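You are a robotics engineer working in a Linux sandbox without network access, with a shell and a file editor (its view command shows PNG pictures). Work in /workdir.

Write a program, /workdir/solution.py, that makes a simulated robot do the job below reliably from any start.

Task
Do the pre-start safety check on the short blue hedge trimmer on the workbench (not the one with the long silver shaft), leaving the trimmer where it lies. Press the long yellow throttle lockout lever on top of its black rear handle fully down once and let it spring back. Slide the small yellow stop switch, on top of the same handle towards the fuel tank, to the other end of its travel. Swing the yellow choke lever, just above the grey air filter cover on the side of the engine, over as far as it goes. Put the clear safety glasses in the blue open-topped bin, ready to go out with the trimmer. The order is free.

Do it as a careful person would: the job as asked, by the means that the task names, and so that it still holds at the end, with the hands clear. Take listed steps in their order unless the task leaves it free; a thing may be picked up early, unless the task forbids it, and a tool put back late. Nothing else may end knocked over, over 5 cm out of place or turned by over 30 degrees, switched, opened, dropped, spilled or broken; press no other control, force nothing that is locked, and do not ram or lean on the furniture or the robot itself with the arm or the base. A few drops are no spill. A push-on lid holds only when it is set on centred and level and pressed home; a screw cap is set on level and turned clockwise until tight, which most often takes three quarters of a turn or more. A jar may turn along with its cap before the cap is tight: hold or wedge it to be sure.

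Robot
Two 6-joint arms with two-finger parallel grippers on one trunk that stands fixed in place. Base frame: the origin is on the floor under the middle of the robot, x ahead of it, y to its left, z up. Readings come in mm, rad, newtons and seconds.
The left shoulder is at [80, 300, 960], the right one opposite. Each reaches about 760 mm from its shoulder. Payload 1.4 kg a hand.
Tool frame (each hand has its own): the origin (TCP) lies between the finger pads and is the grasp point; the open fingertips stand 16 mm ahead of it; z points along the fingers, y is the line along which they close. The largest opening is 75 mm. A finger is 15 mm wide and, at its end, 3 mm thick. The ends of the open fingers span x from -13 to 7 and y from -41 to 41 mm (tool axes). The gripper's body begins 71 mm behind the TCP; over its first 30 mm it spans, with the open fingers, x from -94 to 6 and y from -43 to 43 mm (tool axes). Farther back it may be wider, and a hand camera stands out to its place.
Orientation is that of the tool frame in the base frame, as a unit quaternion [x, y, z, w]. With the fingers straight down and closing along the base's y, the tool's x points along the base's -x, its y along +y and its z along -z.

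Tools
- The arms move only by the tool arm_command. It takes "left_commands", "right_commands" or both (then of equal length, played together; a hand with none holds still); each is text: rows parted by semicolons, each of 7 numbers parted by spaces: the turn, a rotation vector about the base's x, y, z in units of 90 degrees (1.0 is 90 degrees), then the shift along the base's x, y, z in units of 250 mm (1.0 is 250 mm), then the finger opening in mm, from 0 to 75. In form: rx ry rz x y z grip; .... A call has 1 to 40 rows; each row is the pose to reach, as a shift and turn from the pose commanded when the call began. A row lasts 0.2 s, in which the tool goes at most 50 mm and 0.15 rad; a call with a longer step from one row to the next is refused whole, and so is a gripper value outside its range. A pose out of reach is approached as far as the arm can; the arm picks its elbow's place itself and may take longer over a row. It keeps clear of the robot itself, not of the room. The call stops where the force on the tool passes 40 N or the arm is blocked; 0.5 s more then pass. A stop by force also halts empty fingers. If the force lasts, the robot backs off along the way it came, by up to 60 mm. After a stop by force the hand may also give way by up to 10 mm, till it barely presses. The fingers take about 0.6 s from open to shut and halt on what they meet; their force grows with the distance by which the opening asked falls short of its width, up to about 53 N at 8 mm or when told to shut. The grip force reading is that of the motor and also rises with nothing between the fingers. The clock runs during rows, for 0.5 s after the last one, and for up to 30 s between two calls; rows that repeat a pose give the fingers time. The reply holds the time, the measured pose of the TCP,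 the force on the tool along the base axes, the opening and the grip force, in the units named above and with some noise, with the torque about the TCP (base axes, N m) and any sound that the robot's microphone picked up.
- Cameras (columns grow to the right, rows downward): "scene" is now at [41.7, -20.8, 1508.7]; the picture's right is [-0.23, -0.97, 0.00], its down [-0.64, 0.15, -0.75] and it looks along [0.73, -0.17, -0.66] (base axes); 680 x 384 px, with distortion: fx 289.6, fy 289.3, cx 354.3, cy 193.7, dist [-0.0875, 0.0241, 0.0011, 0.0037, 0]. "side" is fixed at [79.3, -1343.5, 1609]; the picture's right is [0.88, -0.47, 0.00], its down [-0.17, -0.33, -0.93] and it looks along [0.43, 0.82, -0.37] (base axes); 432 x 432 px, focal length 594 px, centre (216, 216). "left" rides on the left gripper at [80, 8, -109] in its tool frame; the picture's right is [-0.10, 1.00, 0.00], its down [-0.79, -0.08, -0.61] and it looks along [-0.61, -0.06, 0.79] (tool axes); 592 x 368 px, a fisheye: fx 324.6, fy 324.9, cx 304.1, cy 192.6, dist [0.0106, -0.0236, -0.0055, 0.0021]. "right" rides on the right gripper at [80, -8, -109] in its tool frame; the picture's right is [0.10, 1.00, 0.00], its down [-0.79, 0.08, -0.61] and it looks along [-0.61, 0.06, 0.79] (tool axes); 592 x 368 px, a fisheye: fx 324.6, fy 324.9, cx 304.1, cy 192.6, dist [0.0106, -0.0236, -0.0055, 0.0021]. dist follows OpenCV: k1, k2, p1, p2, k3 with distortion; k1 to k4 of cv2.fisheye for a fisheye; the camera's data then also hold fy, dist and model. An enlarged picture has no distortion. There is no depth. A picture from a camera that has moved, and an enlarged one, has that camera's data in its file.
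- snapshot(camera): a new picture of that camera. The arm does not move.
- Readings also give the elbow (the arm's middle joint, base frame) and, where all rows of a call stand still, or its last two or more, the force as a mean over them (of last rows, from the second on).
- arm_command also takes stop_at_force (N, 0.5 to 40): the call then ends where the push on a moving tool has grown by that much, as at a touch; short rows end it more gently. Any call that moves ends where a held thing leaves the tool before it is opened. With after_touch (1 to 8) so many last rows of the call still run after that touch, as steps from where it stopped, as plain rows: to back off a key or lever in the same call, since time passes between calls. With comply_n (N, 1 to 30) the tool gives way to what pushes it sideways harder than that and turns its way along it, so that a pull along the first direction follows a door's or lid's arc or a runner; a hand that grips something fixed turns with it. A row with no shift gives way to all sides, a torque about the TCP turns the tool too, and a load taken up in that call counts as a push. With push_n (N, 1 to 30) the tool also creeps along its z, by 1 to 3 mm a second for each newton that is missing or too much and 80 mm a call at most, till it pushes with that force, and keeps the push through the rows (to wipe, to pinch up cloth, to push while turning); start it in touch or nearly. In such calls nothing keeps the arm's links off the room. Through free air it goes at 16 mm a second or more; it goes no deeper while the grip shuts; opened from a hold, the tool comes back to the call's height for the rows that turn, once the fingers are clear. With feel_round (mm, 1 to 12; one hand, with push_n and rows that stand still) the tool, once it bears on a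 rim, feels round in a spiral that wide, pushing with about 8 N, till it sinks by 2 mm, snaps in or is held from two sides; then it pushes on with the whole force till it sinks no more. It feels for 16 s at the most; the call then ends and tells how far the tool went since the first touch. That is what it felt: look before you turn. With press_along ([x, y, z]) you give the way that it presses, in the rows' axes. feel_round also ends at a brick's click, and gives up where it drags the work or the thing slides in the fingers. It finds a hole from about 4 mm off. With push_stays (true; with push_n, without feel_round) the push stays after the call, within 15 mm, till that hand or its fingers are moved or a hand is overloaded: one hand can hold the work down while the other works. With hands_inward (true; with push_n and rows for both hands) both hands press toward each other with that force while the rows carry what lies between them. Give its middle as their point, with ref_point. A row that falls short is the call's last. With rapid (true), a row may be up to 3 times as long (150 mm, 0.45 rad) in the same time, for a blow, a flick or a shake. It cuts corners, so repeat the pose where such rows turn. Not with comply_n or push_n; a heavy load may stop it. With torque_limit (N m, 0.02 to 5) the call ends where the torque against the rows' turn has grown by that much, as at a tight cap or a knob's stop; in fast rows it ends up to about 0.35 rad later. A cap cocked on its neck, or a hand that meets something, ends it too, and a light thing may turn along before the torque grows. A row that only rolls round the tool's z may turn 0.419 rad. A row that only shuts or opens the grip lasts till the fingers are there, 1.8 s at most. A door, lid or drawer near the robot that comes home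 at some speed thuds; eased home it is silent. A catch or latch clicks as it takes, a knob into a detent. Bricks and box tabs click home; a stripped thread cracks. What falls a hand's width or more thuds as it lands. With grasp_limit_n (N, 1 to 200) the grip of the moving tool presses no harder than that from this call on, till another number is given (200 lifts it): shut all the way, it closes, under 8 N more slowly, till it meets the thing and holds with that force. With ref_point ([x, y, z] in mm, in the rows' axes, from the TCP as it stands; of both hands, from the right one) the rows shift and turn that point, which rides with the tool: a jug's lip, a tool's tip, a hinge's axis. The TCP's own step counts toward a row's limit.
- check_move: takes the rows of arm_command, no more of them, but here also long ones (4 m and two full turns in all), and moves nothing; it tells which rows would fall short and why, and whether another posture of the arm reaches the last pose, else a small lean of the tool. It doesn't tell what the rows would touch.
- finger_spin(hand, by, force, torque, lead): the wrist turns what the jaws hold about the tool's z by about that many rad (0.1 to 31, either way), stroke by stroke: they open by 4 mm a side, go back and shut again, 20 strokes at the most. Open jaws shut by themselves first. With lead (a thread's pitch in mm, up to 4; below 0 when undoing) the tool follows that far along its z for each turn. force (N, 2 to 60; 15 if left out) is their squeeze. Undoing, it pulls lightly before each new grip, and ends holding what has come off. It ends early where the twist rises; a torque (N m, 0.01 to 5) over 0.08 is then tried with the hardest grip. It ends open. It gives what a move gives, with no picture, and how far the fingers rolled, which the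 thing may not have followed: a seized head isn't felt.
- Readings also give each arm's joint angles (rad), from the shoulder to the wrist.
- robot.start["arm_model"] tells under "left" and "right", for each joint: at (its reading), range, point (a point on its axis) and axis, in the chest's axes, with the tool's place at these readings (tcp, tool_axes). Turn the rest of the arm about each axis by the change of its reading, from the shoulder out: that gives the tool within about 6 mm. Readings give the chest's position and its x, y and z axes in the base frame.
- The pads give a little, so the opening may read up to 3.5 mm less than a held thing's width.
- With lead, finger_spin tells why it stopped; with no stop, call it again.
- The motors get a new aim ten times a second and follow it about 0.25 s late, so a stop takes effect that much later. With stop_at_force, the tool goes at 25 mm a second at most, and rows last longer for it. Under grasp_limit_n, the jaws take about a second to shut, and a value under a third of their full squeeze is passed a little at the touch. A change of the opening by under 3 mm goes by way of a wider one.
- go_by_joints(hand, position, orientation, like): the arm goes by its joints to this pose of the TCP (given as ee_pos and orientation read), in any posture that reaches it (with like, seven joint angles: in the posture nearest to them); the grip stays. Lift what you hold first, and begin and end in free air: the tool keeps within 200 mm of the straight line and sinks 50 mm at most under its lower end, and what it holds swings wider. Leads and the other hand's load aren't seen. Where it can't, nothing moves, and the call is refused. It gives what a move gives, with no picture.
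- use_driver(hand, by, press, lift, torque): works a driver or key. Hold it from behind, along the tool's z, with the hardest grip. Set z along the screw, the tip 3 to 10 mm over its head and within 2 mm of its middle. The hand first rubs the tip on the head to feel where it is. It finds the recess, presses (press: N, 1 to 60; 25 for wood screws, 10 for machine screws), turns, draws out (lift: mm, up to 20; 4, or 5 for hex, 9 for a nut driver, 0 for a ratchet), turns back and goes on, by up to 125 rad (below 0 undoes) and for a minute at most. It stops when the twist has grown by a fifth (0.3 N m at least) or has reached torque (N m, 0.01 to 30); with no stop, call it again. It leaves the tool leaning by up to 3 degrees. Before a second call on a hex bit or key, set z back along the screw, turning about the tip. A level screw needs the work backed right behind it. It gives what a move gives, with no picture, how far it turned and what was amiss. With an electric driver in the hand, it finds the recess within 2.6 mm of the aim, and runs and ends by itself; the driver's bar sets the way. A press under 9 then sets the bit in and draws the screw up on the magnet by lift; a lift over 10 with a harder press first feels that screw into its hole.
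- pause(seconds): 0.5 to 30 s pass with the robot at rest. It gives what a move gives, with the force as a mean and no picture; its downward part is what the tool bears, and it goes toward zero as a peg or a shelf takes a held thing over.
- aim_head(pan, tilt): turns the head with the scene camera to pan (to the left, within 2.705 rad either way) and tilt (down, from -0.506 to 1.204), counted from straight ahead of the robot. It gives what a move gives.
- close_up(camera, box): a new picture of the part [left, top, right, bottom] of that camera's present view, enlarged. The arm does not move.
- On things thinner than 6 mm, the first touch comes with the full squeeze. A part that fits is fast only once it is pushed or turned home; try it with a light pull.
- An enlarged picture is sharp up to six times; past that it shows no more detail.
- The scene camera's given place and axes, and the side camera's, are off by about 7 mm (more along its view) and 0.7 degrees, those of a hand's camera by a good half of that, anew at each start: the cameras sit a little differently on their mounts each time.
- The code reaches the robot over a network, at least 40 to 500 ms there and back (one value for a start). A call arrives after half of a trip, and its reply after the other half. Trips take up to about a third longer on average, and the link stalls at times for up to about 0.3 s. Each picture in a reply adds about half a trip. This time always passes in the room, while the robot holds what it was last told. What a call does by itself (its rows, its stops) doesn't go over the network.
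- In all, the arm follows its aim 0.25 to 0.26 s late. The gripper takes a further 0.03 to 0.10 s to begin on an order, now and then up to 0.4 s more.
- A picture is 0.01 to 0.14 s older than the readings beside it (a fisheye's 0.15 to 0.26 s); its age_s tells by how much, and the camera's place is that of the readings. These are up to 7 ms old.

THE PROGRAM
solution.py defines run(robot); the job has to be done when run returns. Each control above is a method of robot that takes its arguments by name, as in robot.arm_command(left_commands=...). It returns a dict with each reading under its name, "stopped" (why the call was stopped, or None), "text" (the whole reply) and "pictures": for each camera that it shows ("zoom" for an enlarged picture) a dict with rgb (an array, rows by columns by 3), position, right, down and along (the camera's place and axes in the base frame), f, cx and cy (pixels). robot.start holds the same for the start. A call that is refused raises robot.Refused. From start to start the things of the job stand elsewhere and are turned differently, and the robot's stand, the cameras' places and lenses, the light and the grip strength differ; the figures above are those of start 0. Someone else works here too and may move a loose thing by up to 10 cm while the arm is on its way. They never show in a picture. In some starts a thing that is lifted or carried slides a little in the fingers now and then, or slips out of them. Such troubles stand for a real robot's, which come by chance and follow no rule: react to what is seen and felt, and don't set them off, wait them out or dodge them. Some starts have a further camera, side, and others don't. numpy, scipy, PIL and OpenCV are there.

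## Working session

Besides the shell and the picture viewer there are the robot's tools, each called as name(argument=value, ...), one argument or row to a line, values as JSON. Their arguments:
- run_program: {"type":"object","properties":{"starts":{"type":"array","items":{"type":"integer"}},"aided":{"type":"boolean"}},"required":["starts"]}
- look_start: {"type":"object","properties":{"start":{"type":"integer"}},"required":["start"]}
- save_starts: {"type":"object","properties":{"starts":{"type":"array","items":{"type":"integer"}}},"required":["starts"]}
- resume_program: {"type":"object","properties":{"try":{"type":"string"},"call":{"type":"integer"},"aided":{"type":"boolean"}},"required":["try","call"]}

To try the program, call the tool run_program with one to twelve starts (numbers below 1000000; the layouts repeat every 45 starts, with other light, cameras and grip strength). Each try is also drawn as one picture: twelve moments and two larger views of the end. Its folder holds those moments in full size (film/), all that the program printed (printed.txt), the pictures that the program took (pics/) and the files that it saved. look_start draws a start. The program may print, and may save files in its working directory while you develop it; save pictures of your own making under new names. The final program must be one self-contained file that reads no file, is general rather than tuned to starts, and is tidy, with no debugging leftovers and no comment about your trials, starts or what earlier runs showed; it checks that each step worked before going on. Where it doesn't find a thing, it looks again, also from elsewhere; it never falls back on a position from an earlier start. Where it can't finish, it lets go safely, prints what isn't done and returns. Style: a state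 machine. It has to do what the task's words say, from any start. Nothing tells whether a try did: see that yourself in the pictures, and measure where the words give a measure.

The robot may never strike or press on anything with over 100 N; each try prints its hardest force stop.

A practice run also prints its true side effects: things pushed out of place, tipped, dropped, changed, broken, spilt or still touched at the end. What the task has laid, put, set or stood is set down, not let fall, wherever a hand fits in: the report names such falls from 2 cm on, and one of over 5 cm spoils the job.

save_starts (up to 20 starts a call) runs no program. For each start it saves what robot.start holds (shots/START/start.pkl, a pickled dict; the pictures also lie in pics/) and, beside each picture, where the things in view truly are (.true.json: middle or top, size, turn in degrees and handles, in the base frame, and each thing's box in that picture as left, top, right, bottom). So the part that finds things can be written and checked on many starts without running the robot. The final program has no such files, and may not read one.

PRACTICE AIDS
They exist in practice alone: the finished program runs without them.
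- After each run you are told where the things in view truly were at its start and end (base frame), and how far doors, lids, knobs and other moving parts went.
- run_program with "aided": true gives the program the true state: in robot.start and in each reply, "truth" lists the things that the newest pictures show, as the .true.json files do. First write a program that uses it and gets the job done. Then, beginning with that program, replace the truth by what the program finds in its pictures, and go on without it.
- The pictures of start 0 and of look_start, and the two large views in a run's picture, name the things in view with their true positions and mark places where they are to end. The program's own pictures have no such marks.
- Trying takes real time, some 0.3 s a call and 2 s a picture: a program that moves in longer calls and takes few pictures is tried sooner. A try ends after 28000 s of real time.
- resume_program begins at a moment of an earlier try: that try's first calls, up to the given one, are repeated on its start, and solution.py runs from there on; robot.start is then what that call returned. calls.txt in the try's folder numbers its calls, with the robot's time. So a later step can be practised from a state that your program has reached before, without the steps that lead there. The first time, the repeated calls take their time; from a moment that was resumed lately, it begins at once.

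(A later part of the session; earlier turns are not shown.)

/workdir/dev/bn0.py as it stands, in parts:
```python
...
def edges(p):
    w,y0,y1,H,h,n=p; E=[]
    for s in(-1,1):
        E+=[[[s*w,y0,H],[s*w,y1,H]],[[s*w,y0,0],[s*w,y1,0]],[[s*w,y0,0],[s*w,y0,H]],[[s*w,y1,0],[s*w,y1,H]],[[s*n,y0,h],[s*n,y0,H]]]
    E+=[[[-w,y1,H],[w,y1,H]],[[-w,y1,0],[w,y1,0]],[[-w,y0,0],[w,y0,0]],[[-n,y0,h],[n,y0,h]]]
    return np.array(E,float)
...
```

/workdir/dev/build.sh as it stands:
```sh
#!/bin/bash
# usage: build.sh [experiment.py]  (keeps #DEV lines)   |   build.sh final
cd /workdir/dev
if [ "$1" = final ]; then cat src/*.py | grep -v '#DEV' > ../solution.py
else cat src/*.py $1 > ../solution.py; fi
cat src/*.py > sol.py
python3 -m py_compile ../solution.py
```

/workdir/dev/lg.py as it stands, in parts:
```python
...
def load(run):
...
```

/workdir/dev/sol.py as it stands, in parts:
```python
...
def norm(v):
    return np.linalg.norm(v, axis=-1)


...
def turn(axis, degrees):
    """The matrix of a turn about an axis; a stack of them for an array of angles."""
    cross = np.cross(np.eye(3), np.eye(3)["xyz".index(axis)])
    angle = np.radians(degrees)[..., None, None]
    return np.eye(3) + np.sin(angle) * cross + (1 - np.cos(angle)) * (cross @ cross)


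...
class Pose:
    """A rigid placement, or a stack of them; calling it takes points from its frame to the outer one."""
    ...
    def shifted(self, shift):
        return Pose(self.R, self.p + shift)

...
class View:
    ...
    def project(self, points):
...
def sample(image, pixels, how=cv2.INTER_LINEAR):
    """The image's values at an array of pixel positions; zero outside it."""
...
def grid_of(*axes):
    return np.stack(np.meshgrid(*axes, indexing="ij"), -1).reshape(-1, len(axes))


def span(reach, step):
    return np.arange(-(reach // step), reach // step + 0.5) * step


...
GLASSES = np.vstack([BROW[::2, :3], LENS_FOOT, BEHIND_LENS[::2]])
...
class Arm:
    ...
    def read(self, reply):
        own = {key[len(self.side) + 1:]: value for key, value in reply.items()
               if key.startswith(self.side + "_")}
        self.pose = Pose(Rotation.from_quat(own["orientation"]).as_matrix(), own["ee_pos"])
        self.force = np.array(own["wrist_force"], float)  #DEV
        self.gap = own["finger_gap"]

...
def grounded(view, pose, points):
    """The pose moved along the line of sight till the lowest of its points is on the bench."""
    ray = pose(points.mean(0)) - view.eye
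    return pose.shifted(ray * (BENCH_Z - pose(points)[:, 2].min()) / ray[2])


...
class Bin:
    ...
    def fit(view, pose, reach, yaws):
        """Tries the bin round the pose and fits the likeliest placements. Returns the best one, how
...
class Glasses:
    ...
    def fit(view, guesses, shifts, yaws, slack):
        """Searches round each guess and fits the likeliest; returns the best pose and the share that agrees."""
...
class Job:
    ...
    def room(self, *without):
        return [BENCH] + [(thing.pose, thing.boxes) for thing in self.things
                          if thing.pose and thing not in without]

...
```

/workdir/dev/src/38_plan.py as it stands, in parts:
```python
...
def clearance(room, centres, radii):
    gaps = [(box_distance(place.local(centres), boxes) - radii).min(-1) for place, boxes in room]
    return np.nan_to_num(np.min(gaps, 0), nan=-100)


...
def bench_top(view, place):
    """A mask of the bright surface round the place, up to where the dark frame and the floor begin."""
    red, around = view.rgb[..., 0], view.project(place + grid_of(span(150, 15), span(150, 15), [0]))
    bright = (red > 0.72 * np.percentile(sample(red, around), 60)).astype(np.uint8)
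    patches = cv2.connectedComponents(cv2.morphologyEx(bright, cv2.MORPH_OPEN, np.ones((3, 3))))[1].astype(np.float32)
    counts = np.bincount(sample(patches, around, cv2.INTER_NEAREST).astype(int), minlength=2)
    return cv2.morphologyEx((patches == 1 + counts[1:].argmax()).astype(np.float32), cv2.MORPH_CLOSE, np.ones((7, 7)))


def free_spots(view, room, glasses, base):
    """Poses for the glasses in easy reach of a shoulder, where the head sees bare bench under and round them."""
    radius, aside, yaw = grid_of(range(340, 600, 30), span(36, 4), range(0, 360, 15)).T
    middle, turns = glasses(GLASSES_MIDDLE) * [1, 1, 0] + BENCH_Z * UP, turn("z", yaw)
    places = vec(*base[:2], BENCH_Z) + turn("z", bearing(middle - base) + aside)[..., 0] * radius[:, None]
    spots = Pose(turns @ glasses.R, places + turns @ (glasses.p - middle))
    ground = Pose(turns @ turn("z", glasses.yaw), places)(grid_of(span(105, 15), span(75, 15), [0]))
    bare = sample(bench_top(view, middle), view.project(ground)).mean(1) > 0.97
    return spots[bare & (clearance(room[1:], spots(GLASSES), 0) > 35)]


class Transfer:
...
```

```bash
cd /workdir/dev; cat src/20_trimmer.py src/25_things.py src/39_controls.py src/90_dev.py; cat xg.py xc.py
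```

```text
# ---------------------------------------------------------------- the trimmer
#
# Its frame: origin on the bench under the fuel cap, y towards the rear handle, x away from the
# air filter's side.

SCREWS = vec([-14.2, 211.3, 80.4, 3.8, 1], [-14.5, 191.4, 20.2, 3.8, 1], [-14.8, 91.0, 17.3, 2.6, 1],
             [-18.0, 31.8, 23.7, 4.6, 1], [-18.0, 3.3, 23.5, 4.6, 1], [-17.8, 48.0, 84.2, 2.6, 1],
             [-14.7, 103.4, 129.0, 2.4, 1], [-15.0, 86.0, 131.4, 3.6, 1], [-55.3, -163.8, 166.0, 3, -1],
             [-49.0, -172.6, 126.5, 3, -1], [-49.5, -173.1, 57.5, 3, -1], [-55.6, -53.6, 145.7, 3, -1])
HANDLE_TOP = vec([62, 145], [85, 141.5], [100, 138], [118, 134], [150, 125.5], [170, 117])
SWITCH_TRAVEL = 11 * unit(vec(0, -0.99, 0.15))
CHOKE_PIVOT, CHOKE_TRAVEL = vec(-58, -117, 145.3), 45.0
ENGINE = vec(-55, 55, -186, -30, 30, 181)
TRIMMER_BOXES = vec(ENGINE, [-45, 45, -135, -35, 0, 200], [-62, 15, -62, 8, 190, 212],
                    [-100, -55, -166, -84, 0, 140], [-112, -100, -135, -113, 90, 118],
                    [-48, 48, -40, 48, 0, 130], [-24, 24, -24, 24, 0, 152], [-16, 16, 45, 70, 0, 145],
                    [-16, 16, 70, 170, 0, 120], [-16, 16, 170, 225, 0, 115],
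                    [-112, 114, -255, -205, 0, 120], [-112, 114, -272, -226, 120, 211],
                    [-70, 70, -310, -170, 0, 160])


def prism(profile, half_width):
    return vec(*[[x, y, z] for y, z in profile for x in (-half_width, half_width)])


def column(plan, low, high):
    return vec(*[[x, y, z] for x, y in plan for z in (low, high)])


def handle_top(y):
    return np.interp(y, *HANDLE_TOP.T)


COVER = column([(side * x, y) for side in (-1, 1) for x, y in
                [(33.5, -30.2), (53.8, -50.4), (53.8, -173.8), (42.4, -184.5)]], 160.2, 178.8)
PARTS = {    # the corners of each part's core and the radius by which it is rounded
    "cap": (column([turn("z", a)[:2, 0] * 22.6 for a in range(0, 360, 10)], 131.5, 150.5), 0.8),
    "knob": (box_corners([-105.2, -124.0, 103.7], [3.3, 1.2, 11], -30), 2.5),
    "trigger": (prism([(114.1, 93.4), (112.1, 84.5), (108.9, 76.5), (87.2, 96.7)], 4.3), 1.5),
    "lever": (prism([(117.3, 133), (140.3, 133.4), (151.6, 131.4), (160.2, 128.4), (163, 125.5),
                     (164.7, 116.2)], 3.5), 2.0),
    "switch": (box_corners([0, 79.9, 145], [4.4, 3.0, 2.2], -8.6), 1.3),
    "choke": (box_corners([-62.3, -130.7, 145.3], [10.7, 13.5, 3.6]), 1.3),
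}


def part_corners(name, state):
    """The corners of a part in the trimmer's frame after this share of its travel."""
    corners = PARTS[name][0]
    if name == "choke":
        swung = (corners - CHOKE_PIVOT) @ turn("z", CHOKE_TRAVEL * state) + CHOKE_PIVOT
        return np.minimum(swung, [-56.5, np.inf, np.inf])    # the rest lies inside the engine
    return corners + SWITCH_TRAVEL * state


def part_cues(view, pose, name, state, reach):
    radius = PARTS[name][1]
    points, normals = outline(view, pose, part_corners(name, state))
    heights = points[:, 2]
    clear = {"trigger": heights < 92, "choke": heights > 145, "knob": heights > 0,
             "cap": ~behind_boxes(pose.local(view.eye), points - [0, 3, 0], ENGINE[None])
             }.get(name, heights + radius > handle_top(points[:, 1]) + 2)
    return line_cues(view, pose, points[clear], normals[clear], view.yellow_edges, reach, radius)


def cover_cues(view, pose, reach):
    """The two ends and the near lower edge of the engine's blue cover."""
    points, normals = outline(view, pose, COVER, 3)
    ends = (points[:, 2] > 161) & (points[:, 2] < 177)
    lower = grid_of([-53.8], np.arange(-170, -52, 6), [160.2])
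    points = np.vstack([points[ends], lower])
    normals = np.vstack([normals[ends], across(view, pose, lower, vec(0, 1, 0))])
    return line_cues(view, pose, points, normals, view.blue_edges, reach, 1.5)


def trimmer_cues(states):
    """The cues of the fixed parts and of the controls whose states are given."""
    def find(view, pose, reach):
        parts = {"cap": 0, "knob": 0, "trigger": 0, "lever": 0, **states}
        return np.vstack([disc_cues(view, pose, SCREWS, reach), cover_cues(view, pose, reach)]
                         + [part_cues(view, pose, name, state, reach) for name, state in parts.items()])
    return find


def trimmer_marks(view, softness):
    yellow = vec([-22, 0, 141], [-18, 12, 141], [-18, -10, 141], [-108, -120, 111], [-108, -124, 104],
                 [-108, -128, 97], [-73, -123, 147], [-73, -136, 147], [-5, 140, 132], [-5, 153, 129],
                 [-5, 76, 146], [-5, 104, 88])
    black = vec([-14, 72, 120], [-14, 95, 116], [-14, 125, 120], [-14, 150, 104], [-14, 175, 97],
                [-14, 203, 62], [-14, 191, 38], [-14, 150, 20], [-14, 110, 20], [-14, 60, 24], [-14, 58, 90])
    blue = grid_of([-55], np.linspace(-140, -55, 6), [164, 175])
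    return [(blur(yellowness(view.rgb), softness), yellow), (blur(darkness(view.rgb), softness), black),
            (blur(blueness(view.rgb), softness), blue)]


# ---------------------------------------------------------------- the glasses
#
# Their frame: origin on the bench under the middle of the folded glasses, x along them, y towards
# the temples.

def curve(count, *knots):
    """Points along a smooth curve through the knots, each followed by its tangent."""
    spline, along = CubicSpline(np.linspace(0, 1, len(knots)), knots), np.linspace(0.02, 0.98, count)
    return np.c_[spline(along), unit(spline(along, 1))]


def mirrored(*knots):
    return np.vstack([vec(*knots[:0:-1]) * [-1, 1, 1], knots])


def lens_foot(x):
    return np.interp(np.abs(x), [0, 15, 35, 55, 68], [20, 2, 0, 6, 20])


BROW = curve(27, *mirrored([0, -18.9, 41.8], [26.6, -16.1, 41.9], [49, -5.4, 42], [68, 11.9, 42.1]))
NOSE = curve(7, *mirrored([0, -16.4, 26.1], [5.4, -16.2, 23.1], [10, -15.9, 13.3], [12.1, -15.5, 7]))
TEMPLES = np.vstack([curve(8, [-66, 28.7, 34.1], [-22, 30.6, 33.4]), curve(7, [62, 21.9, 33.9], [22, 23.2, 33.1])])
TEMPLE_ENDS = np.vstack([curve(12, [-19, 30.7, 33], [2, 30.8, 29.5], [24, 31.3, 20], [41, 32.2, 6.1]),
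                         curve(12, [19, 23.2, 33], [-2, 24.5, 29.5], [-24, 25.7, 20.3], [-41, 25.8, 6.8])])
WHITE_PARTS = np.vstack([BROW, NOSE, TEMPLES])
GLASSES_LINES = np.vstack([WHITE_PARTS, TEMPLE_ENDS])[:, :3]
LENS_FOOT = np.c_[BROW[::2, :2], lens_foot(BROW[::2, 0])]
HINGES = grid_of([-70, 70], [13, 19], [24, 32, 39])
BEHIND_LENS = np.vstack([TEMPLES[:, :3], TEMPLE_ENDS[:, :3], HINGES, [[68, 22, 34], [-70, 28, 34]]])
GLASSES = np.vstack([BROW[::2, :3], LENS_FOOT, BEHIND_LENS[::2]])
GLASSES_MIDDLE = vec(0, 3, 25)
RESTS = (0, 90, -90, 180)    # turns about their length: upright, on the lens, on the temples, upside down


def resting(rest, place):
    """The pose in which the glasses lie on the bench that way, with their middle over the place."""
    axes = turn("x", rest)
    return Pose(axes, [*(place - axes @ GLASSES_MIDDLE)[:2], BENCH_Z - (GLASSES @ axes[2]).min()])


def ridges(view, scale):
    """How much each pixel looks like a thin white line and like a thin black one."""
    disc = cv2.getStructuringElement(cv2.MORPH_ELLIPSE, (2 * int(5 * scale + 1) + 1,) * 2)
    white = cv2.morphologyEx(np.log(view.rgb.min(-1) + 10), cv2.MORPH_TOPHAT, disc)
    black = cv2.morphologyEx(np.log(view.rgb.max(-1) + 10), cv2.MORPH_BLACKHAT, disc)
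    return 8 * blur(white, scale), 3 * blur(black, 1.3 * scale)


def glasses_marks(images, softness):
    white, black = (blur(cv2.dilate(ramp(image, 1, 3.5), np.ones((int(2 * softness) | 1,) * 2)), softness / 2)
                    for image in images)
    white, black = (image - blur(image, 5 * softness) for image in (white, black))
    return [(white, BROW[1::3, :3]), (white, TEMPLES[::2, :3]), (black, TEMPLE_ENDS[1::2, :3])]


def glasses_cues(images):
    def find(view, pose, reach):
        return np.vstack([line_cues(view, pose, parts[:, :3], across(view, pose, parts[:, :3], parts[:, 3:]),
                                    functools.partial(sample, image), reach, weight=1)
                          for image, parts in zip(images, (WHITE_PARTS, TEMPLE_ENDS))])
    return find


# ---------------------------------------------------------------- the bin
#
# Its frame: origin on the bench under its middle, y away from its low end.

def bin_edges(x, front, back, top, low, corner):
    """Points along the bin's outer edges: place, tangent and the radius of the rounding there."""
    a, b, c = x - corner, front + corner, back - corner
    edges = [([-a, back, z], [a, back, z], 0) for z in (0, top)] + [([-a, front, z], [a, front, z], 0) for z in (0, low)]
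    for side in (-1, 1):
        edges += [([side * x, b, z], [side * x, c, z], 0) for z in (0, top)]
        edges += [([side * a, y, 0], [side * a, y, top], corner) for y in (b, c)]
    return vec(*[[*point, *unit(np.subtract(end, start)), radius] for start, end, radius in edges
                 for point in np.linspace(start, end, 12)[1:-1]])


BIN_EDGES = bin_edges(73.6, -117, 117, 123.8, 64.5, 6)
BIN_FLOOR = 3.0
BIN_WALLS = vec([-74, -70, -117, 117, 0, 124], [70, 74, -117, 117, 0, 124], [-74, 74, 113, 117, 0, 124],
                [-74, 74, -117, -113, 0, 65], [-74, -63, -117, -113, 0, 124], [63, 74, -117, -113, 0, 124],
                [-74, 74, 106, 117, 98, 118])
BIN_BOXES = np.vstack([BIN_WALLS, [-74, 74, -117, 117, 0, BIN_FLOOR]])
BIN_BLOCK = vec([-75, 75, -118, 118, 0, 125])
BIN_LABEL = vec([-53, 53, -119, -117, 29, 54])
BIN_MIDDLE = vec(0, 0, 62)
BIN_INSIDE = grid_of(span(50, 25), span(90, 30), [25])


def bin_overlap(view, middle, radius):
    """A function that rates poses of the bin by how well it would cover the blue seen round `middle`."""
    points = grid_of(span(radius, 10), span(radius, 10), [0]) @ view.facing(middle)
    points = middle + points[(norm(points) < radius) & view.shows(view.project(middle + points))]
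    blue, cool = (sample(image(view.rgb), view.project(points)) for image in (blueness, coolness))

    def rate(pose):
        eye, ends = pose.local(view.eye), pose.local(view.eye + 4 * (points - view.eye))
        covered = behind_boxes(eye, ends, BIN_BOXES) & ~(behind_boxes(eye, ends, BIN_LABEL) & (eye[1] < BIN_LABEL[0, 2]))
        return blue[covered].sum() / (blue.sum() + (1 - cool[covered]).sum() + 1)
    return rate


def bin_outline(view, pose):
    """The points of the bin's edges that show against the room, and their outward directions there."""
    eye, (points, tangents, radii) = pose.local(view.eye), np.split(BIN_EDGES, [3, 6], 1)
    aside = unit(np.cross(tangents, points - eye))
    left, right = (behind_boxes(eye, eye + 4 * (points + side * aside * (radii + 6) - eye), BIN_BOXES)
                   for side in (-1, 1))
    outward = aside * np.where(left, 1, -1)[:, None]
    return (points + outward * radii)[left != right], outward[left != right]


def bin_cues(view, pose, reach):
    points, outward = bin_outline(view, pose)
    normals = unit(view.project(pose(points + outward)) - view.project(pose(points)))
    return line_cues(view, pose, points, normals, view.bin_edges, reach, weight=1)


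# ---------------------------------------------------------------- the ways to the controls
#
# A route lists poses of the hand in the trimmer's frame, each with the tolerance to which it is to
# be met; the first one is in free air. `skew` turns the hand away from square for an easier reach.

LEVER_GAP, SWITCH_GAP, CHOKE_GAP = 62, 42, 75
RIGHT_TIP, CHOKE_HEIGHT = TIP - [0, CHOKE_GAP / 2, 0], 144
HANDLE_GAP = 34    # with the fingers shut on the handle and the lever down


def lever_route(skew):
    """The open fingers go over and under the handle, behind the trigger, to squeeze the lever down."""
    up = vec(0, 0.326, 0.946)
    axes = rotation(np.radians(skew) * up) @ tool_axes(0, 0, 71)
    end = Pose(axes, vec(3, 151, 133.3) - 21.5 * up).backed(16)
    return [(end.backed(70), None), (end.backed(30), vec(3, 2, 2)), (end, vec(2, 2, 2))]


def switch_route(skew):
    """One finger comes down behind the switch and one before the handle's end, to draw the two together."""
    axes = tool_axes(skew, 12, 15)
    over = at_tip(axes, vec(3, 72, 152))
    return [(over.shifted(turn("z", skew) @ [-63, 0, 8]), None), (over, vec(2, 2, 2)),
            (at_tip(axes, vec(3, 71.5, 139)), vec(2, 2, 1.5))]


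def choke_route(skew):
    """The right finger alone slips in between the lever's end and the plug lead."""
    axes = tool_axes(skew + 3, 15)
    steps = [([-135, -144, 172], None), ([-97, -146, 154], vec(6, 3, 3)),
             ([-82, -147.3, 146.5], vec(3.5, 1, 1.5)), ([-65.5, -147.6, CHOKE_HEIGHT], vec(2, 2, 1.5))]
    return [(Pose(axes, tip - axes @ RIGHT_TIP), tolerance) for tip, tolerance in steps]


ROUTES = {"lever": (lever_route, (0, -8, 8, -16, 16)), "switch": (switch_route, (0, -8, 8, -16, 16)),
          "choke": (choke_route, (0, -6, 8, 16))}
import pickle  #DEV
LOG = []; LAST = {}; ARM = [None]  #DEV
def note(*a):  #DEV
    if __name__ == "sol": print(*a)  #DEV
    else:  #DEV
        with open("notes.txt", "a") as f: print(*a, file=f)  #DEV
def TRUE():  #DEV
    return {t["name"].split()[-2]: t.get("now") for t in LAST.get("truth", []) if t["name"].split()[-2] in ("lockout", "stop", "choke", "throttle")}  #DEV
def describe(arm, room, G, B, hand, load, rel):  #DEV
    pts = rel(load(GLASSES)); lean = np.degrees(norm(rotvec_of((hand @ load).R)))  #DEV
    return f"x={hand.p[0]:.0f} dip={np.degrees(np.arccos(abs(load.R[2, 0]))):.0f} fwd={load(GLASSES_MIDDLE)[0]:.0f} lean={lean:.0f} q={G and arm.posture_at(G @ hand).round().astype(int).tolist()} -> fall={rel(load(GLASSES_MIDDLE))[2] - 28:.0f} low={pts[:, 2].min() - 3:.0f} tilt={np.degrees(np.arccos((rel @ load).R[2, 2])):.0f} roll={elevation(rel.R[:, 1]):.0f} clear={clearance(room, *arm.spheres(B @ rel, 16)):.0f} q={arm.posture_at(B @ rel).round().astype(int).tolist()}"  #DEV
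def log(thing, view, pose, text, found, **more):  #DEV
    arm = ARM[0] if view.fisheye else None; extra = ""  #DEV
    if arm and thing.pose is not None:  #DEV
        d = thing.pose.inverse() @ pose; tip = pose.local(arm.pose(TIP))  #DEV
        extra = f"j={norm(d(tip) - tip):.0f}/{np.degrees(norm(rotvec_of(d.R))):.0f} tip={tip.round().astype(int)} gap={arm.gap:.0f}"  #DEV
    else: extra = f"{pose.p.round().astype(int)} {pose.yaw:.0f}"  #DEV
    note(f" L{len(LOG)} {thing.name[0]} {text}{'' if found else ' LOST'} {extra}", *(TRUE().values() if thing.name == 'trimmer' else ()))  #DEV
    LOG.append(dict(name=thing.name, view={k: (cv2.imencode('.png', v.astype(np.uint8))[1] if k in ('rgb', 'blind') else v) for k, v in view.__dict__.items() if 'edges' not in k}, pose=(pose.R, pose.p), prior=thing.pose and (thing.pose.R, thing.pose.p), tool=arm and (arm.pose.R, arm.pose.p), gap=arm and arm.gap, states=dict(getattr(thing, 'states', {})), truth=LAST.get("truth"), found=found, **more))  #DEV
    if __name__ != "sol":  #DEV
        with open(f"log{(len(LOG) - 1) // 40}.pkl", "ab") as f: pickle.dump(LOG[-1], f)  #DEV
    LOG[-1] = None  #DEV
def GLASSES_TRUE(): return [(t["centre"], t.get("yaw"), t.get("tilt"), t.get("foot_top_z")) for t in LAST["truth"] if t["name"] in ("safety glasses", "parts bin")]  #DEV
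Job.TASKS = {"glasses": "glasses"}
_init = Job.__init__
def __init__(self, robot):
    _init(self, robot); self.tries.update(lever=9, switch=9, choke=9); self.done["lever"] = True
Job.__init__ = __init__


def run(robot):
    job = Job(robot); job.tries.update(glasses=9, lever=9, switch=9, choke=3)
    state = job.stow
    while state:
        try: state = state()
        except (Trouble, robot.Refused) as trouble: state = job.state_after(trouble)
        if job.trimmer.states["choke"] > 0.72 and state == job.next_task: break
    view = job.head.zoom(job.trimmer.pose([0, -60, 100]), 340); job.trimmer.track(view, vec(0, -60, 100)); job.trimmer.state_of(view, "choke")
```

```bash
cd /workdir/dev; sed -n '/def pick_glasses/,/def press_lever/p' src_031/50_job.py; sed -n '/handling the glasses/,/^def run/p' src_031/50_job.py; cat gs.py sm.py pl1.py wd.py
```

```text
    def pick_glasses(self):
        glasses, arm = self.glasses, self.take_up(self.arm_near(self.bin))
        hand, load, self.release = plan_transfer(arm, self.room(glasses), glasses.pose, self.bin.pose, self.rng)
        self.travel(arm, arm.posture_at(glasses.pose @ hand.backed(STAND_OFF)), PINCH_GAP)
        self.look(glasses, hand.p, 24)
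        self.bring(glasses, hand.backed(32), vec(6, 3, 3))
        self.bring(glasses, hand, vec(5, 3, 3), step=10)
        arm.set_fingers(0, 15)
        note("gap", arm.gap)  #DEV
        if arm.gap < EMPTY_GAP:
            raise Trouble("the fingers missed the glasses")
        arm.trail, self.load, self.taken_at = [], load, arm.pose
        arm.move(arm.raised(arm.pose, 55), step=15)
        self.check_load(arm.look())
        return self.carry_glasses

    def carry_glasses(self):
        """Takes the glasses to where the hand has a good view of the bin, and makes sure where that stands."""
        arm = self.arm
        hover = arm.posture_at(self.over_bin(160))
        postures = arm.posture_at(self.viewpoints(self.bin.pose(BIN_MIDDLE), range(20, 70, 8), (260, 300, 340, 400),
                                                  span(30, 15), span(90, 30)))
        self.travel(arm, postures[norm(postures - hover).argmin()])
        self.check_load(self.look(self.bin, BIN_MIDDLE, 110))
        self.aim_release(0.7)
        return self.place_glasses

    def place_glasses(self):
        arm = self.arm
        self.travel(arm, arm.posture_at(self.over_bin(150)))
        for height in (150, 90, 45):
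            arm.move(self.over_bin(height), step=15)
            arm.mark()
            view = arm.look()
            self.check_load(view)
            if self.bin.track(view, BIN_MIDDLE):
                self.aim_release(0.2)
        self.let_go(self.over_bin(-5))
        arm.retrace()
        return self.inspect_bin

    def inspect_bin(self):
        arm = self.take_up(self.arm_near(self.bin))
        poses = self.viewpoints(self.bin.pose(BIN_MIDDLE), range(30, 90, 8), (260, 320, 400), span(45, 15), span(90, 45))
        self.travel(arm, arm.posture_at(max(poses, key=lambda pose: self.bin.floor_seen(pose(HAND_CAMERA)))), 75)
        self.done["glasses"] = self.bin.shows_contents(self.look(self.bin, BIN_MIDDLE, 30))
        note(GLASSES_TRUE())  #DEV
        if not self.done["glasses"]:
            raise Trouble("the glasses are not seen in the bin")
        return self.next_task

    def press_lever(self):
import sys,glob,re
# glasses summary: plan, tracking, release
for d in sorted(sum((glob.glob(f'/workdir/runs/{a}') for a in sys.argv[1:]),[])):
    N=open(d+'/notes.txt').read().split('\n'); out=[]
    for l in N:
        l=re.sub(r'\s+',' ',l).strip().replace('. ',' ').replace('.]',']').replace('.0,',',').replace('.0]',']').replace('[ ','[')
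        if l.startswith('TASK lever'): break
        if l.startswith('plan'): out.append(re.sub(r' q=\[[^]]*\]','',l[l.index('x='):]))
        elif l.startswith('replan'): out.append('F'+re.search(r'fall=(\S+)',l)[1])
        elif re.match(r'L\d+ [gb] .*j=',l): out.append(re.sub(r' tip=.*','',l).replace(' j=','j').replace(' 0.','.'))
        elif re.match(r'TROUBLE|~~|!!|release|gap',l): out.append(l[:80])
        elif l.startswith('[(['): m=re.match(r'\[\(\[\S+ \S+ (\S+)\], \S+ (\S+), \[(\S+),',l); out.append(f'z{m[1]} t{m[2]} low{m[3]}')
    print(d.split('/')[-1],' | '.join(out))
import sys,glob,re
for d in sorted(glob.glob(f'/workdir/runs/{sys.argv[1]}_*')):
    try: N=open(d+'/notes.txt').read().split('\n')
    except: print(d,'no notes'); continue
    print('==',d.split('/')[-1],open(d+'/calls.txt').read().split('\n')[-2][:14])
    out=[]
    for l in N:
        l=re.sub(r'\s+',' ',l).strip().replace('. ',' ').replace('.]',']').replace('.0,',',').replace('.0]',']')
        if l.startswith('plan'): out.append(re.sub(r' q=\[[^]]*\]','',l[l.index('x='):]))
        elif re.match(r'TROUBLE|~~|!!|pale',l) or 'LOST' in l: out.append(l[:90])
        elif l.startswith('TASK') and not l.endswith(' 1'): out.append(l)
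        elif l.startswith('gap'): out.append(' '.join(l.split()[:2]))
        elif re.match(r'(switch|choke) \d',l): out.append(l[0]+l.split()[1])
        elif re.match(r'(switch|choke|lever) [lr]',l): out.append(l[0].upper()+l.split()[1][0]+l.split()[2])
    print(' | '.join(out))
from pl0 import tr,Rb,tp,time,sys
from sol import *
import os
rest=int(os.environ.get('REST',0))
for s in map(int,sys.argv[1:]) if sys.argv[1:] else range(45):
    t0=time.time(); T=tr.truth(s); r=Rb(); r.start=tr.start(s); o,R,yaw=tr.frame(T); P=Pose(R,o); G=tp(T['safety glasses']); B=tp(T['parts bin'])
    G=resting(rest,G.p).turned(G.R,G.p); arm=Arm(r,'right'); room=[BENCH,(P,TRIMMER_BOXES),(B,BIN_BOXES)]
    print(s,end=' ')
    try: Transfer(arm,room,G,B,free_spots(View(r.start['pictures']['scene']),room,G,arm.base))
    except Trouble as e: print(e)
    if sys.argv[1:]: print(round(time.time()-t0,1))
from ov import *
from pl0 import tp
import truth as tr,sys,glob,json
ims=[]
for r in sorted(glob.glob('/workdir/runs/03[012]_*')):
    s=int(r.split('start')[1]); T=tr.truth(s%45); o,R,yaw=tr.frame(T); P=Pose(R,o); G=tp(T['safety glasses']); B=tp(T['parts bin'])
    f=sorted(glob.glob(r+'/pics/*_scene.png'))[2 if '032' in r else 1]; j=json.load(open(f[:-3]+'json')); j['rgb']=np.array(Image.open(f).convert('RGB')); v=View(j)
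    S=free_spots(v,[BENCH,(P,TRIMMER_BOXES),(B,BIN_BOXES)],G,vec(60,-300,960)); m=bench_top(v,G.p)
    print(s,len(S.p),*( [round(P.local(S(GLASSES_MIDDLE))[:,0].min()),round(P.local(S(GLASSES).reshape(-1,3))[:,0].min())] if len(S.p) else []),end=' | ')
    im=v.rgb.copy(); im[m==0]*=.4
    for p in v.project(S(GLASSES_MIDDLE)*[1,1,0]+920*UP): cv2.circle(im,tuple(p.astype(int).tolist()),2,(255,0,0),-1)
    ims.append(cv2.resize(im[40:330,90:620].astype(np.uint8),None,fx=.55,fy=.55,interpolation=cv2.INTER_AREA))
sheet(ims,5)
```

```bash
cd /workdir; cat runs/032_start114/notes.txt | cut -c1-220; echo; cat runs/032_start118/notes.txt | cut -c1-220
```

```text
  travel left 11 [211. 333.]
  travel right 11 [211. 288.]
 L0 t 110/113 [683 119 925] 0 -0.0 -0.0 0.0
   switch 0.00 60 48 32 16 0 -18 -28
   choke 0.00 470 451 409 366 324 274 222
TASK glasses 1
 L1 b 0.95/0.84 [ 717 -471  920] -15
 L2 g 0.95 rest 0 [ 494 -112  920] -98
 L3 g 0.97 up [ 0.01 -0.01  1.  ] [ 493 -112  920] -98
  travel right 17 [220. 288. 353. 316.]
shift right [ 3.  -2.6  2.6]
direct 60 467
plan 0 60 16 x=46 dip=80 fwd=33 lean=20 q=[17, 20, 88, 50, 8, 79] -> fall=32 low=3 tilt=57 roll=-10 clear=2 q=[-14, 61, 30, 21, 15, -5]
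  travel right 13 [133. 136. 197.  72.]
 L4 b 0.92/0.95 j=52/3 tip=[-197    7  136] gap=24
replan 140 x=46 dip=80 fwd=33 lean=0 q=None -> fall=49 low=14 tilt=64 roll=-22 clear=0 q=[-14, 63, 28, 12, 0, -24]
  travel right 15 [ 77.  81.  42. 128.]
 L5 g 0.93 j=10/2 tip=[ 52 -37  78] gap=24
 L6 g 0.92 j=3/1 tip=[ 44 -14  52] gap=24
 L7 g 0.84 j=3/1 tip=[ 42 -17  44] gap=24
 L8 g 0.91 j=2/0 tip=[ 41 -18  50] gap=24
 L9 g 0.80 j=2/0 tip=[40 -6 22] gap=24
gap 4.1
  load 4.1 [([493.0, -109.0, 1004.0], -94.0, 27, [962.0, 1046.0]), ([788.0, -480.0, 982.0], -14.0, 0, [920.0, 1045.0])]
 L10 g held 0.85/0.79 j=3/4 tip=[43 -7 17] gap=4
  travel right 27 [95. 57. 28.]
  !! None ['right hand out of reach, approached as far as the arm can: row 24 (row 24: the arm is stretched; short by 10.0 mm and 0.035 rad)']
  load 4.1 [([740.0, -471.0, 1142.0], -54.0, 78, [1065.0, 1219.0]), ([788.0, -480.0, 982.0], -14.0, 0, [920.0, 1045.0])]
 L11 g held 0.83/0.77 j=2/2 tip=[41 -7 17] gap=4
 L12 b 0.81/0.17 LOST j=25/1 tip=[-37 -23 257] gap=4
 L13 b 0.77/0.10 LOST j=16/1 tip=[-18 -16 252] gap=4
  load 4.1 [([754.0, -477.0, 1086.0], -46.0, 74, [1009.0, 1163.0]), ([787.0, -480.0, 982.0], -14.0, 0, [920.0, 1045.0])]
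 L14 g held 0.86/0.81 j=4/1 tip=[43 -9 20] gap=4
 L15 b 0.86/0.40 LOST j=8/2 tip=[ -6 -23 211] gap=4
  load 4.1 [([758.0, -477.0, 1029.0], -40.0, 68, [952.0, 1106.0]), ([785.0, -479.0, 982.0], -14.0, 0, [920.0, 1045.0])]
 L16 b 0.99/0.37 LOST j=17/2 tip=[ -5  -8 143] gap=4
release [ -2.9  -0.3 -18.9] 4.1 [-6.8  1.6  2.8]
[([767.0, -481.0, 1006.0], -39.0, 68, [929.0, 1083.0]), ([786.0, -479.0, 982.0], -14.0, 0, [920.0, 1045.0])]
gap 0.0
  travel right 24 [157. 179.  70.]
 L17 b 0.86/0.97 j=30/1 tip=[-158    3  169] gap=75
  pale 508 0.0
[([782.0, -530.0, 944.0], -48.0, 90, [920.0, 969.0]), ([789.0, -477.0, 982.0], -15.0, 0, [920.0, 1045.0])]
  travel right 15 [150. 213. 106.]

  travel left 11 [211. 350.]
  travel right 11 [211. 354.]
 L0 t 102/105 [736 191 918] -0 -0.0 -0.0 0.0
   switch 0.02 48 40 28 14 -1 -14 -21
   choke 0.02 452 438 396 357 310 260 208
TASK glasses 1
 L1 b 0.98/0.72 [ 727 -389  917] 157
 L2 g 0.88 rest 0 [ 566 -125  915] -116
 L3 g 0.96 up [ 0.   -0.01  1.  ] [ 565 -126  916] -116
  travel right 17 [221. 354. 370. 306.]
shift right [ 0.6  1.3 -2.9]
direct 53 488
plan 0 53 16 x=46 dip=80 fwd=33 lean=20 q=[16, 32, 71, 59, 14, 97] -> fall=30 low=3 tilt=52 roll=-8 clear=2 q=[-11, 58, 31, 28, 8, -4]
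  travel right 12 [154. 213. 167.  58.]
 L4 b 0.93/0.97 j=39/7 tip=[120  70 151] gap=24
replan 23 x=46 dip=80 fwd=33 lean=0 q=None -> fall=19 low=0 tilt=39 roll=2 clear=4 q=[-7, 58, 30, 37, 10, 13]
  travel right 15 [ 76. 103.  42.  58.]
 L5 g 0.96 j=16/3 tip=[ 58 -34  68] gap=24
 L6 g 0.96 j=2/1 tip=[ 40 -15  51] gap=24
 L7 g 0.83 j=2/1 tip=[39 -6 20] gap=24
gap 4.0
  load 4.0 [([565.0, -122.0, 1005.0], -114.0, 26, [963.0, 1047.0]), ([705.0, -290.0, 982.0], 156.0, 0, [920.0, 1045.0])]
 L8 g held 0.92/0.78 j=4/8 tip=[42 -6 15] gap=4
  travel right 23 [99. 11. 16.]
  load 3.6 [([691.0, -368.0, 1102.0], -71.0, 53, [1035.0, 1168.0]), ([705.0, -290.0, 982.0], 156.0, 0, [920.0, 1045.0])]
 L9 g held 0.79/0.73 j=1/5 tip=[41 -6 16] gap=4
 L10 b 0.69/0.43 LOST j=51/3 tip=[-53  80 193] gap=4
 L11 b 0.64/0.43 LOST j=62/2 tip=[-39 106 198] gap=4
  load 3.6 [([703.0, -370.0, 1060.0], -69.0, 50, [994.0, 1126.0]), ([705.0, -290.0, 982.0], 156.0, 0, [920.0, 1045.0])]
 L12 g held 0.90/0.81 j=4/6 tip=[40 -9 18] gap=4
 L13 b 0.53/0.43 LOST j=52/2 tip=[-62  77 155] gap=4
  load 3.6 [([710.0, -368.0, 1009.0], -66.0, 45, [946.0, 1073.0]), ([713.0, -297.0, 982.0], 160.0, 0, [920.0, 1045.0])]
 L14 b 0.58/0.00 LOST j=20/0 tip=[-44  39 114] gap=4
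release [ -3.6  -2.6 -40.5] 3.6 [ 6.2 -0.7  4.3]
[([721.0, -368.0, 1005.0], -68.0, 47, [941.0, 1069.0]), ([717.0, -302.0, 982.0], 163.0, 0, [920.0, 1045.0])]
gap 0.0
  travel right 21 [175. 146.  66.]
 L15 b 0.82/0.93 j=30/8 tip=[ 87  61 171] gap=75
  pale 7563 0.8
[([742.0, -359.0, 944.0], -104.0, 90, [920.0, 969.0]), ([715.0, -312.0, 982.0], 164.0, 0, [920.0, 1045.0])]
  travel right 25 [156. 169.  58.]
```

```bash
cd /workdir/dev; cat lg.py ov.py lh.py bh.py | head -80; ls ../runs | tail -30 | tr '\n' ' '; ls ../runs/032_start118 ../runs/032_start118/pics
```

```text
from ov import *
import pickle,sys
def load(run):
    L=[]
    import glob
    for path in sorted(glob.glob(f'/workdir/runs/{run}/log*.pkl')):
      with open(path,'rb') as f:
        while True:
            try: L.append(pickle.load(f))
            except EOFError: break
    if isinstance(L[0],list): L=L[0]
    for d in L:
        v=View.__new__(View); v.__dict__.update(d['view']); v.rgb,v.blind=[cv2.imdecode(a,-1) if a.ndim==1 else a for a in (v.rgb,v.blind)]; v.rgb=v.rgb.astype(np.float32); d['v']=v; d['P']=Pose(*d['pose']); d['T']=d['tool'] and Pose(*d['tool'])
        d['tr']={t['name'].replace('short hedge trimmer ',''):t for t in d.get('truth') or [] if isinstance(t,dict)}
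    return L
def picture(d,k=1,P=None):
    v=d['v']; P=P or d['P']; n=d.get('name','trimmer')
    if n=='trimmer': im=draw(v,P,None,d['states'],k=k)
    elif n=='bin': im=draw(v,P,bin_cues(v,P,4),k=k,extra=[(P(bin_outline(v,P)[0]),(255,0,0))])
    else: im=draw(v,P,k=k,extra=[(P(GLASSES_LINES),(255,0,0))])
    b=cv2.resize(v.blind,None,fx=k,fy=k); im[cv2.morphologyEx(b,cv2.MORPH_GRADIENT,np.ones((2,2)))>0]=(0,255,255)
    return im[::-1,::-1].copy() if v.fisheye else im
if __name__=='__main__':
    L=load(sys.argv[1]); ims=[]
    for i in map(int,sys.argv[2:]):
        im=picture(L[i]); cv2.putText(im,str(i),(5,20),0,.7,(255,255,0),2); ims.append(im)
    sheet(ims,3)
from sol import *
from PIL import Image
def draw(view,pose,cues=None,states=None,k=2,rot=False,extra=()):
    im=cv2.resize(view.rgb.astype(np.uint8),None,fx=k,fy=k,interpolation=cv2.INTER_CUBIC)
    def dot(p,c,r=1):
        if np.abs(p).max()<1e4: cv2.circle(im,tuple(((p+.5)*k-.5).round().astype(int).tolist()),r,c,-1)
    if states is not None:
        for n,(c,r) in PARTS.items():
            P,N=outline(view,pose,part_corners(n,states.get(n,0)))
            for p in view.project(pose(P))+N*(r*view.pixels_per_mm(pose(P)))[:,None]: dot(p,(255,0,255))
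        for p in view.project(pose(SCREWS[:,:3])): dot(p,(255,0,0),2)
    if cues is not None and len(cues):
        for c in cues:
            p=view.project(pose(c[:3])); q=p+c[3:5]*(c[5]-p@c[3:5]); cv2.line(im,tuple(((p+.5)*k-.5).round().astype(int).tolist()),tuple(((q+.5)*k-.5).round().astype(int).tolist()),(0,255,0),1); dot(p,(0,255,0))
    for P,c in extra:
        for p in view.project(P): dot(p,c)
    return im[::-1,::-1] if rot else im
def sheet(ims,cols,path='/workdir/dev/v.png',scale=1):
    h=max(i.shape[0] for i in ims); w=max(i.shape[1] for i in ims); W=np.zeros((h*((len(ims)+cols-1)//cols),w*cols,3),np.uint8)
    for i,m in enumerate(ims): W[(i//cols)*h:(i//cols)*h+m.shape[0],(i%cols)*w:(i%cols)*w+m.shape[1]]=m
    if scale!=1: W=cv2.resize(W,None,fx=scale,fy=scale,interpolation=cv2.INTER_AREA)
    Image.fromarray(W).save(path); print(W.shape)
from lg import *
ims=[]; cache={}
for a in sys.argv[1:]:
    run,i=a.split(':'); run=run.replace('_','_start'); L=cache.setdefault(run,None) or load(run); cache[run]=L
    for i in i.split(','):
        im=picture(L[int(i)]); im=cv2.resize(im,(494,307),interpolation=cv2.INTER_AREA); cv2.putText(im,run[9:]+':'+i,(5,20),0,.6,(255,255,0),2); ims.append(im)
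sheet(ims,3)
from lg import *
import glob,time
ims=[]; A=[]
for r in sorted(glob.glob('/workdir/runs/03[01]_*')+glob.glob('/workdir/runs/028_*')):
    r=r.split('/')[-1]; L=load(r); out=[]; S=None
    for i,d in enumerate(L):
        if d['name']=='bin' and not d['T'] and d['found']: S=grounded(d['v'],d['P'],np.zeros((1,3)))
        if d['name']=='bin' and d['T'] and d['gap']<15 and d['gap']>1:
            v=d['v']; reach=d['reach'] or 20; t0=time.time()
            P,o,sh=Bin.fit(v,S,reach,span(reach/4,12)); tip=d['T'](TIP)*[1,1,0]+[0,0,960]; ok=o>.7 and sh>.4
            out.append(f"{i}:{o*100:.0f}/{sh*100:.0f}"+(f"j{norm(P.local(tip)-S.local(tip)):.0f}" if ok else 'L'))
            if ok: S=P
            if f'{r[-2:]}:{i}' in sys.argv[1:]: ims.append(cv2.resize(picture(d,P=P),(494,307),interpolation=cv2.INTER_AREA))
    print(r[9:],*out)
if ims: sheet(ims,3)
028_start76 028_start81 028_start89 029_start81 030_start46 030_start48 030_start49 030_start51 030_start53 030_start54 030_start55 030_start56 031_start57 031_start58 031_start59 031_start61 031_start62 031_start64 031_start65 031_start66 031_start67 031_start70 031_start71 031_start72 032_start113 032_start114 032_start118 032_start121 032_start126 032_start134 ../runs/032_start118:
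calls.txt
film
film.png
log0.pkl
notes.txt
pics
printed.txt
solution.py

../runs/032_start118/pics:
000_left.json
000_left.png
000_right.json
000_right.png
000_scene.json
000_scene.png
000_side.json
000_side.png
010_scene.json
010_scene.png
011_zoom.json
011_zoom.png
012_zoom.json
012_zoom.png
013_zoom.json
013_zoom.png
014_zoom.json
014_zoom.png
017_scene.json
017_scene.png
019_zoom.json
019_zoom.png
022_right.json
022_right.png
025_right.json
025_right.png
028_right.json
028_right.png
030_right.json
030_right.png
034_right.json
034_right.png
038_right.json
038_right.png
040_right.json
040_right.png
043_right.json
043_right.png
046_right.json
046_right.png
055_right.json
055_right.png
```

```bash
cd /workdir/dev; nproc; cat > bd.py <<'EOF'
from lg import *
import glob,multiprocessing as mp
def one(r):
    rng=np.random.default_rng(1); L=load(r); out=[]; S=None; n=0
    for i,d in enumerate(L):
        if d['name']=='bin' and not d['T'] and d['found']: S=grounded(d['v'],d['P'],np.zeros((1,3)))
        if d['name']=='bin' and d['T'] and 1<d['gap']<15:
            v=d['v']; reach=d['reach'] or 20
            P,o,sh=Bin.fit(v,S,reach,span(reach/4,12)); ok=o>.7 and sh>.45
            if n in (1,2):
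                T=P if ok else S; s=f"[{o*100:.0f}/{sh*100:.0f}]"
                for k in range(5):
                    a=rng.uniform(0,360); Q=T.shifted(turn('z',a)[:,0]*rng.uniform(45,100))
                    P2,o2,s2=Bin.fit(v,Q,20,(0,)); s+=f" {o2*100:.0f}/{s2*100:.0f}"+('' if norm(P2.p-T.p)>15 else '*')
                out.append(s)
            if ok: S=P
            n+=1
    return r[9:]+' '+' '.join(out)
if __name__=='__main__':
    R=[r.split('/')[-1] for r in sorted(glob.glob('/workdir/runs/03[01]_*'))]
    with mp.Pool(4) as p: print('\n'.join(p.map(one,R)))
EOF
OMP_NUM_THREADS=1 python3 bd.py
```

```text
2
46 [96/85] 59/47 86/51 57/28 90/85* 94/85* [92/85] 86/38 70/50 69/35 93/85* 79/45
48 [88/87] 89/60 71/53 80/87* 89/87* 89/87* [93/90] 90/53 84/73 83/67 86/85 84/82
49 [88/89] 70/41 77/39 81/64* 52/23 86/89* [90/87] 79/33 61/18 79/60 91/53* 91/85*
51 [83/53] 75/0 75/47 71/43 78/30 83/40 [85/91] 76/40 73/37 78/52 87/88* 85/90*
53 [87/87] 84/40 77/58 84/87* 97/87* 87/87* [87/77] 91/61 77/43 85/53 87/77* 88/77*
54 [94/83] 88/43 93/51 85/60 73/87 94/83* [90/80] 75/63 71/43 92/60 91/63 92/63
55 [87/83] 86/53 38/21 92/87* 88/80* 88/83* [94/87] 92/60 83/60 84/67 88/84 88/88
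56 [89/83] 69/33 50/20 61/26 88/67 88/83* [93/77] 55/20 48/0 68/50 76/47 71/50
57 [90/90] 46/33 33/33 88/90* 89/87* 89/90* [90/87] 83/61 85/60 76/63 86/73 84/77
58 [88/78] 82/55 64/24 49/20 33/12 87/74* [87/94] 51/33 52/30 80/56 91/94* 89/94*
59 [83/73] 84/60 43/19 76/63 85/73* 84/73* [94/63] 88/43 84/50 88/57 89/67* 88/67*
61 [90/67] 75/33 40/32 87/57 89/70 90/63* [89/57] 70/0 93/40 93/47 63/27 92/53
62 [95/97] 91/63 96/63 96/93* 95/97* 93/97* [96/73] 94/67 97/43 97/37 96/43 97/43
64 [93/86] 53/0 90/40 92/84* 81/38 92/86* [95/91] 81/40 89/22 94/71* 95/55 95/91*
65 [0/0] 0/0 0/0 0/0 0/0 0/0 [86/77] 69/20 55/12 68/25 91/79* 91/71*
66 [92/80] 55/30 62/17 94/77* 89/77 92/80* [87/63] 88/63 91/37 91/53 67/23 91/53
67 [88/57] 58/0 81/53 57/0 50/13 89/57* [91/47] 89/33 58/0 92/60 90/57 92/57
70 [91/77] 86/33 73/33 72/30 56/31 90/77* [93/87] 81/37 89/33 83/33 94/83* 85/37
71 [91/80] 92/70 88/36 96/80* 90/77* 89/80* [96/80] 93/72 95/53 96/47 72/61 95/67
72 [81/77] 82/63 59/39 60/47 67/50 81/67 [91/63] 49/50 76/13 86/50 84/67 85/67
```

```bash
cd /workdir/dev; python3 - <<'EOF'
import re
def sub(path,a,b):
    s=open(path).read(); assert s.count(a)==1,(path,a,s.count(a)); open(path,'w').write(s.replace(a,b))
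p='src/38_plan.py'
sub(p,'''    """A mask of the bright surface round the place, up to where the dark frame and the floor begin."""''',
'''    """Masks of the bare bench round the place, up to where its dark frame begins, and of all within its edges."""''')
sub(p,'''    return cv2.morphologyEx((patches == 1 + counts[1:].argmax()).astype(np.float32), cv2.MORPH_CLOSE, np.ones((7, 7)))
''','''    bare = cv2.morphologyEx((patches == 1 + counts[1:].argmax()).astype(np.uint8), cv2.MORPH_CLOSE, np.ones((7, 7)))
    return bare, cv2.fillConvexPoly(np.zeros_like(bare), cv2.convexHull(cv2.findNonZero(bare)), 1)
''')
sub(p,'''grid_of(range(340, 600, 30), span(36, 4), range(0, 360, 15)).T''','''grid_of(range(340, 620, 20), span(40, 4), range(0, 360, 15)).T''')
sub(p,'''    ground = Pose(turns @ turn("z", glasses.yaw), places)(grid_of(span(105, 15), span(75, 15), [0]))
    bare = sample(bench_top(view, middle), view.project(ground)).mean(1) > 0.97
    return spots[bare & (clearance(room[1:], spots(GLASSES), 0) > 35)]
''','''    ground = Pose(turns @ turn("z", glasses.yaw), places)
    bare, within = (sample(mask, view.project(ground(grid_of(span(75 + margin, 15), span(30 + margin, 15), [0])))).mean(1)
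                    for mask, margin in zip(bench_top(view, middle), (0, 30)))
    return spots[(bare > 0.9) & (within > 0.99) & (clearance(room[1:], spots(GLASSES), 0) > 35)]
''')
s=open('wd.py').read().replace("m=bench_top(v,G.p)","m,h=bench_top(v,G.p)").replace("im[m==0]*=.4","im[m==0]*=.7; im[h==0]*=.5"); open('wd.py','w').write(s)
EOF
./build.sh; python3 wd.py
```

```text
46 367 -268 -342 | 48 173 -203 -256 | 49 423 -223 -277 | 51 139 -165 -196 | 53 134 -176 -206 | 54 27 -156 -185 | 55 226 -173 -206 | 56 67 -179 -208 | 57 155 -210 -244 | 58 140 -207 -256 | 59 144 -182 -211 | 61 284 -199 -243 | 62 77 -187 -218 | 64 318 -170 -204 | 65 110 -156 -189 | 66 168 -176 -204 | 67 306 -182 -217 | 70 420 -173 -240 | 71 387 -196 -240 | 72 418 -211 -256 | 113 312 -205 -233 | 114 334 -180 -213 | 118 383 -201 -254 | 121 208 -196 -246 | 126 244 -192 -243 | 134 247 -221 -295 | (960, 1460, 3)
```

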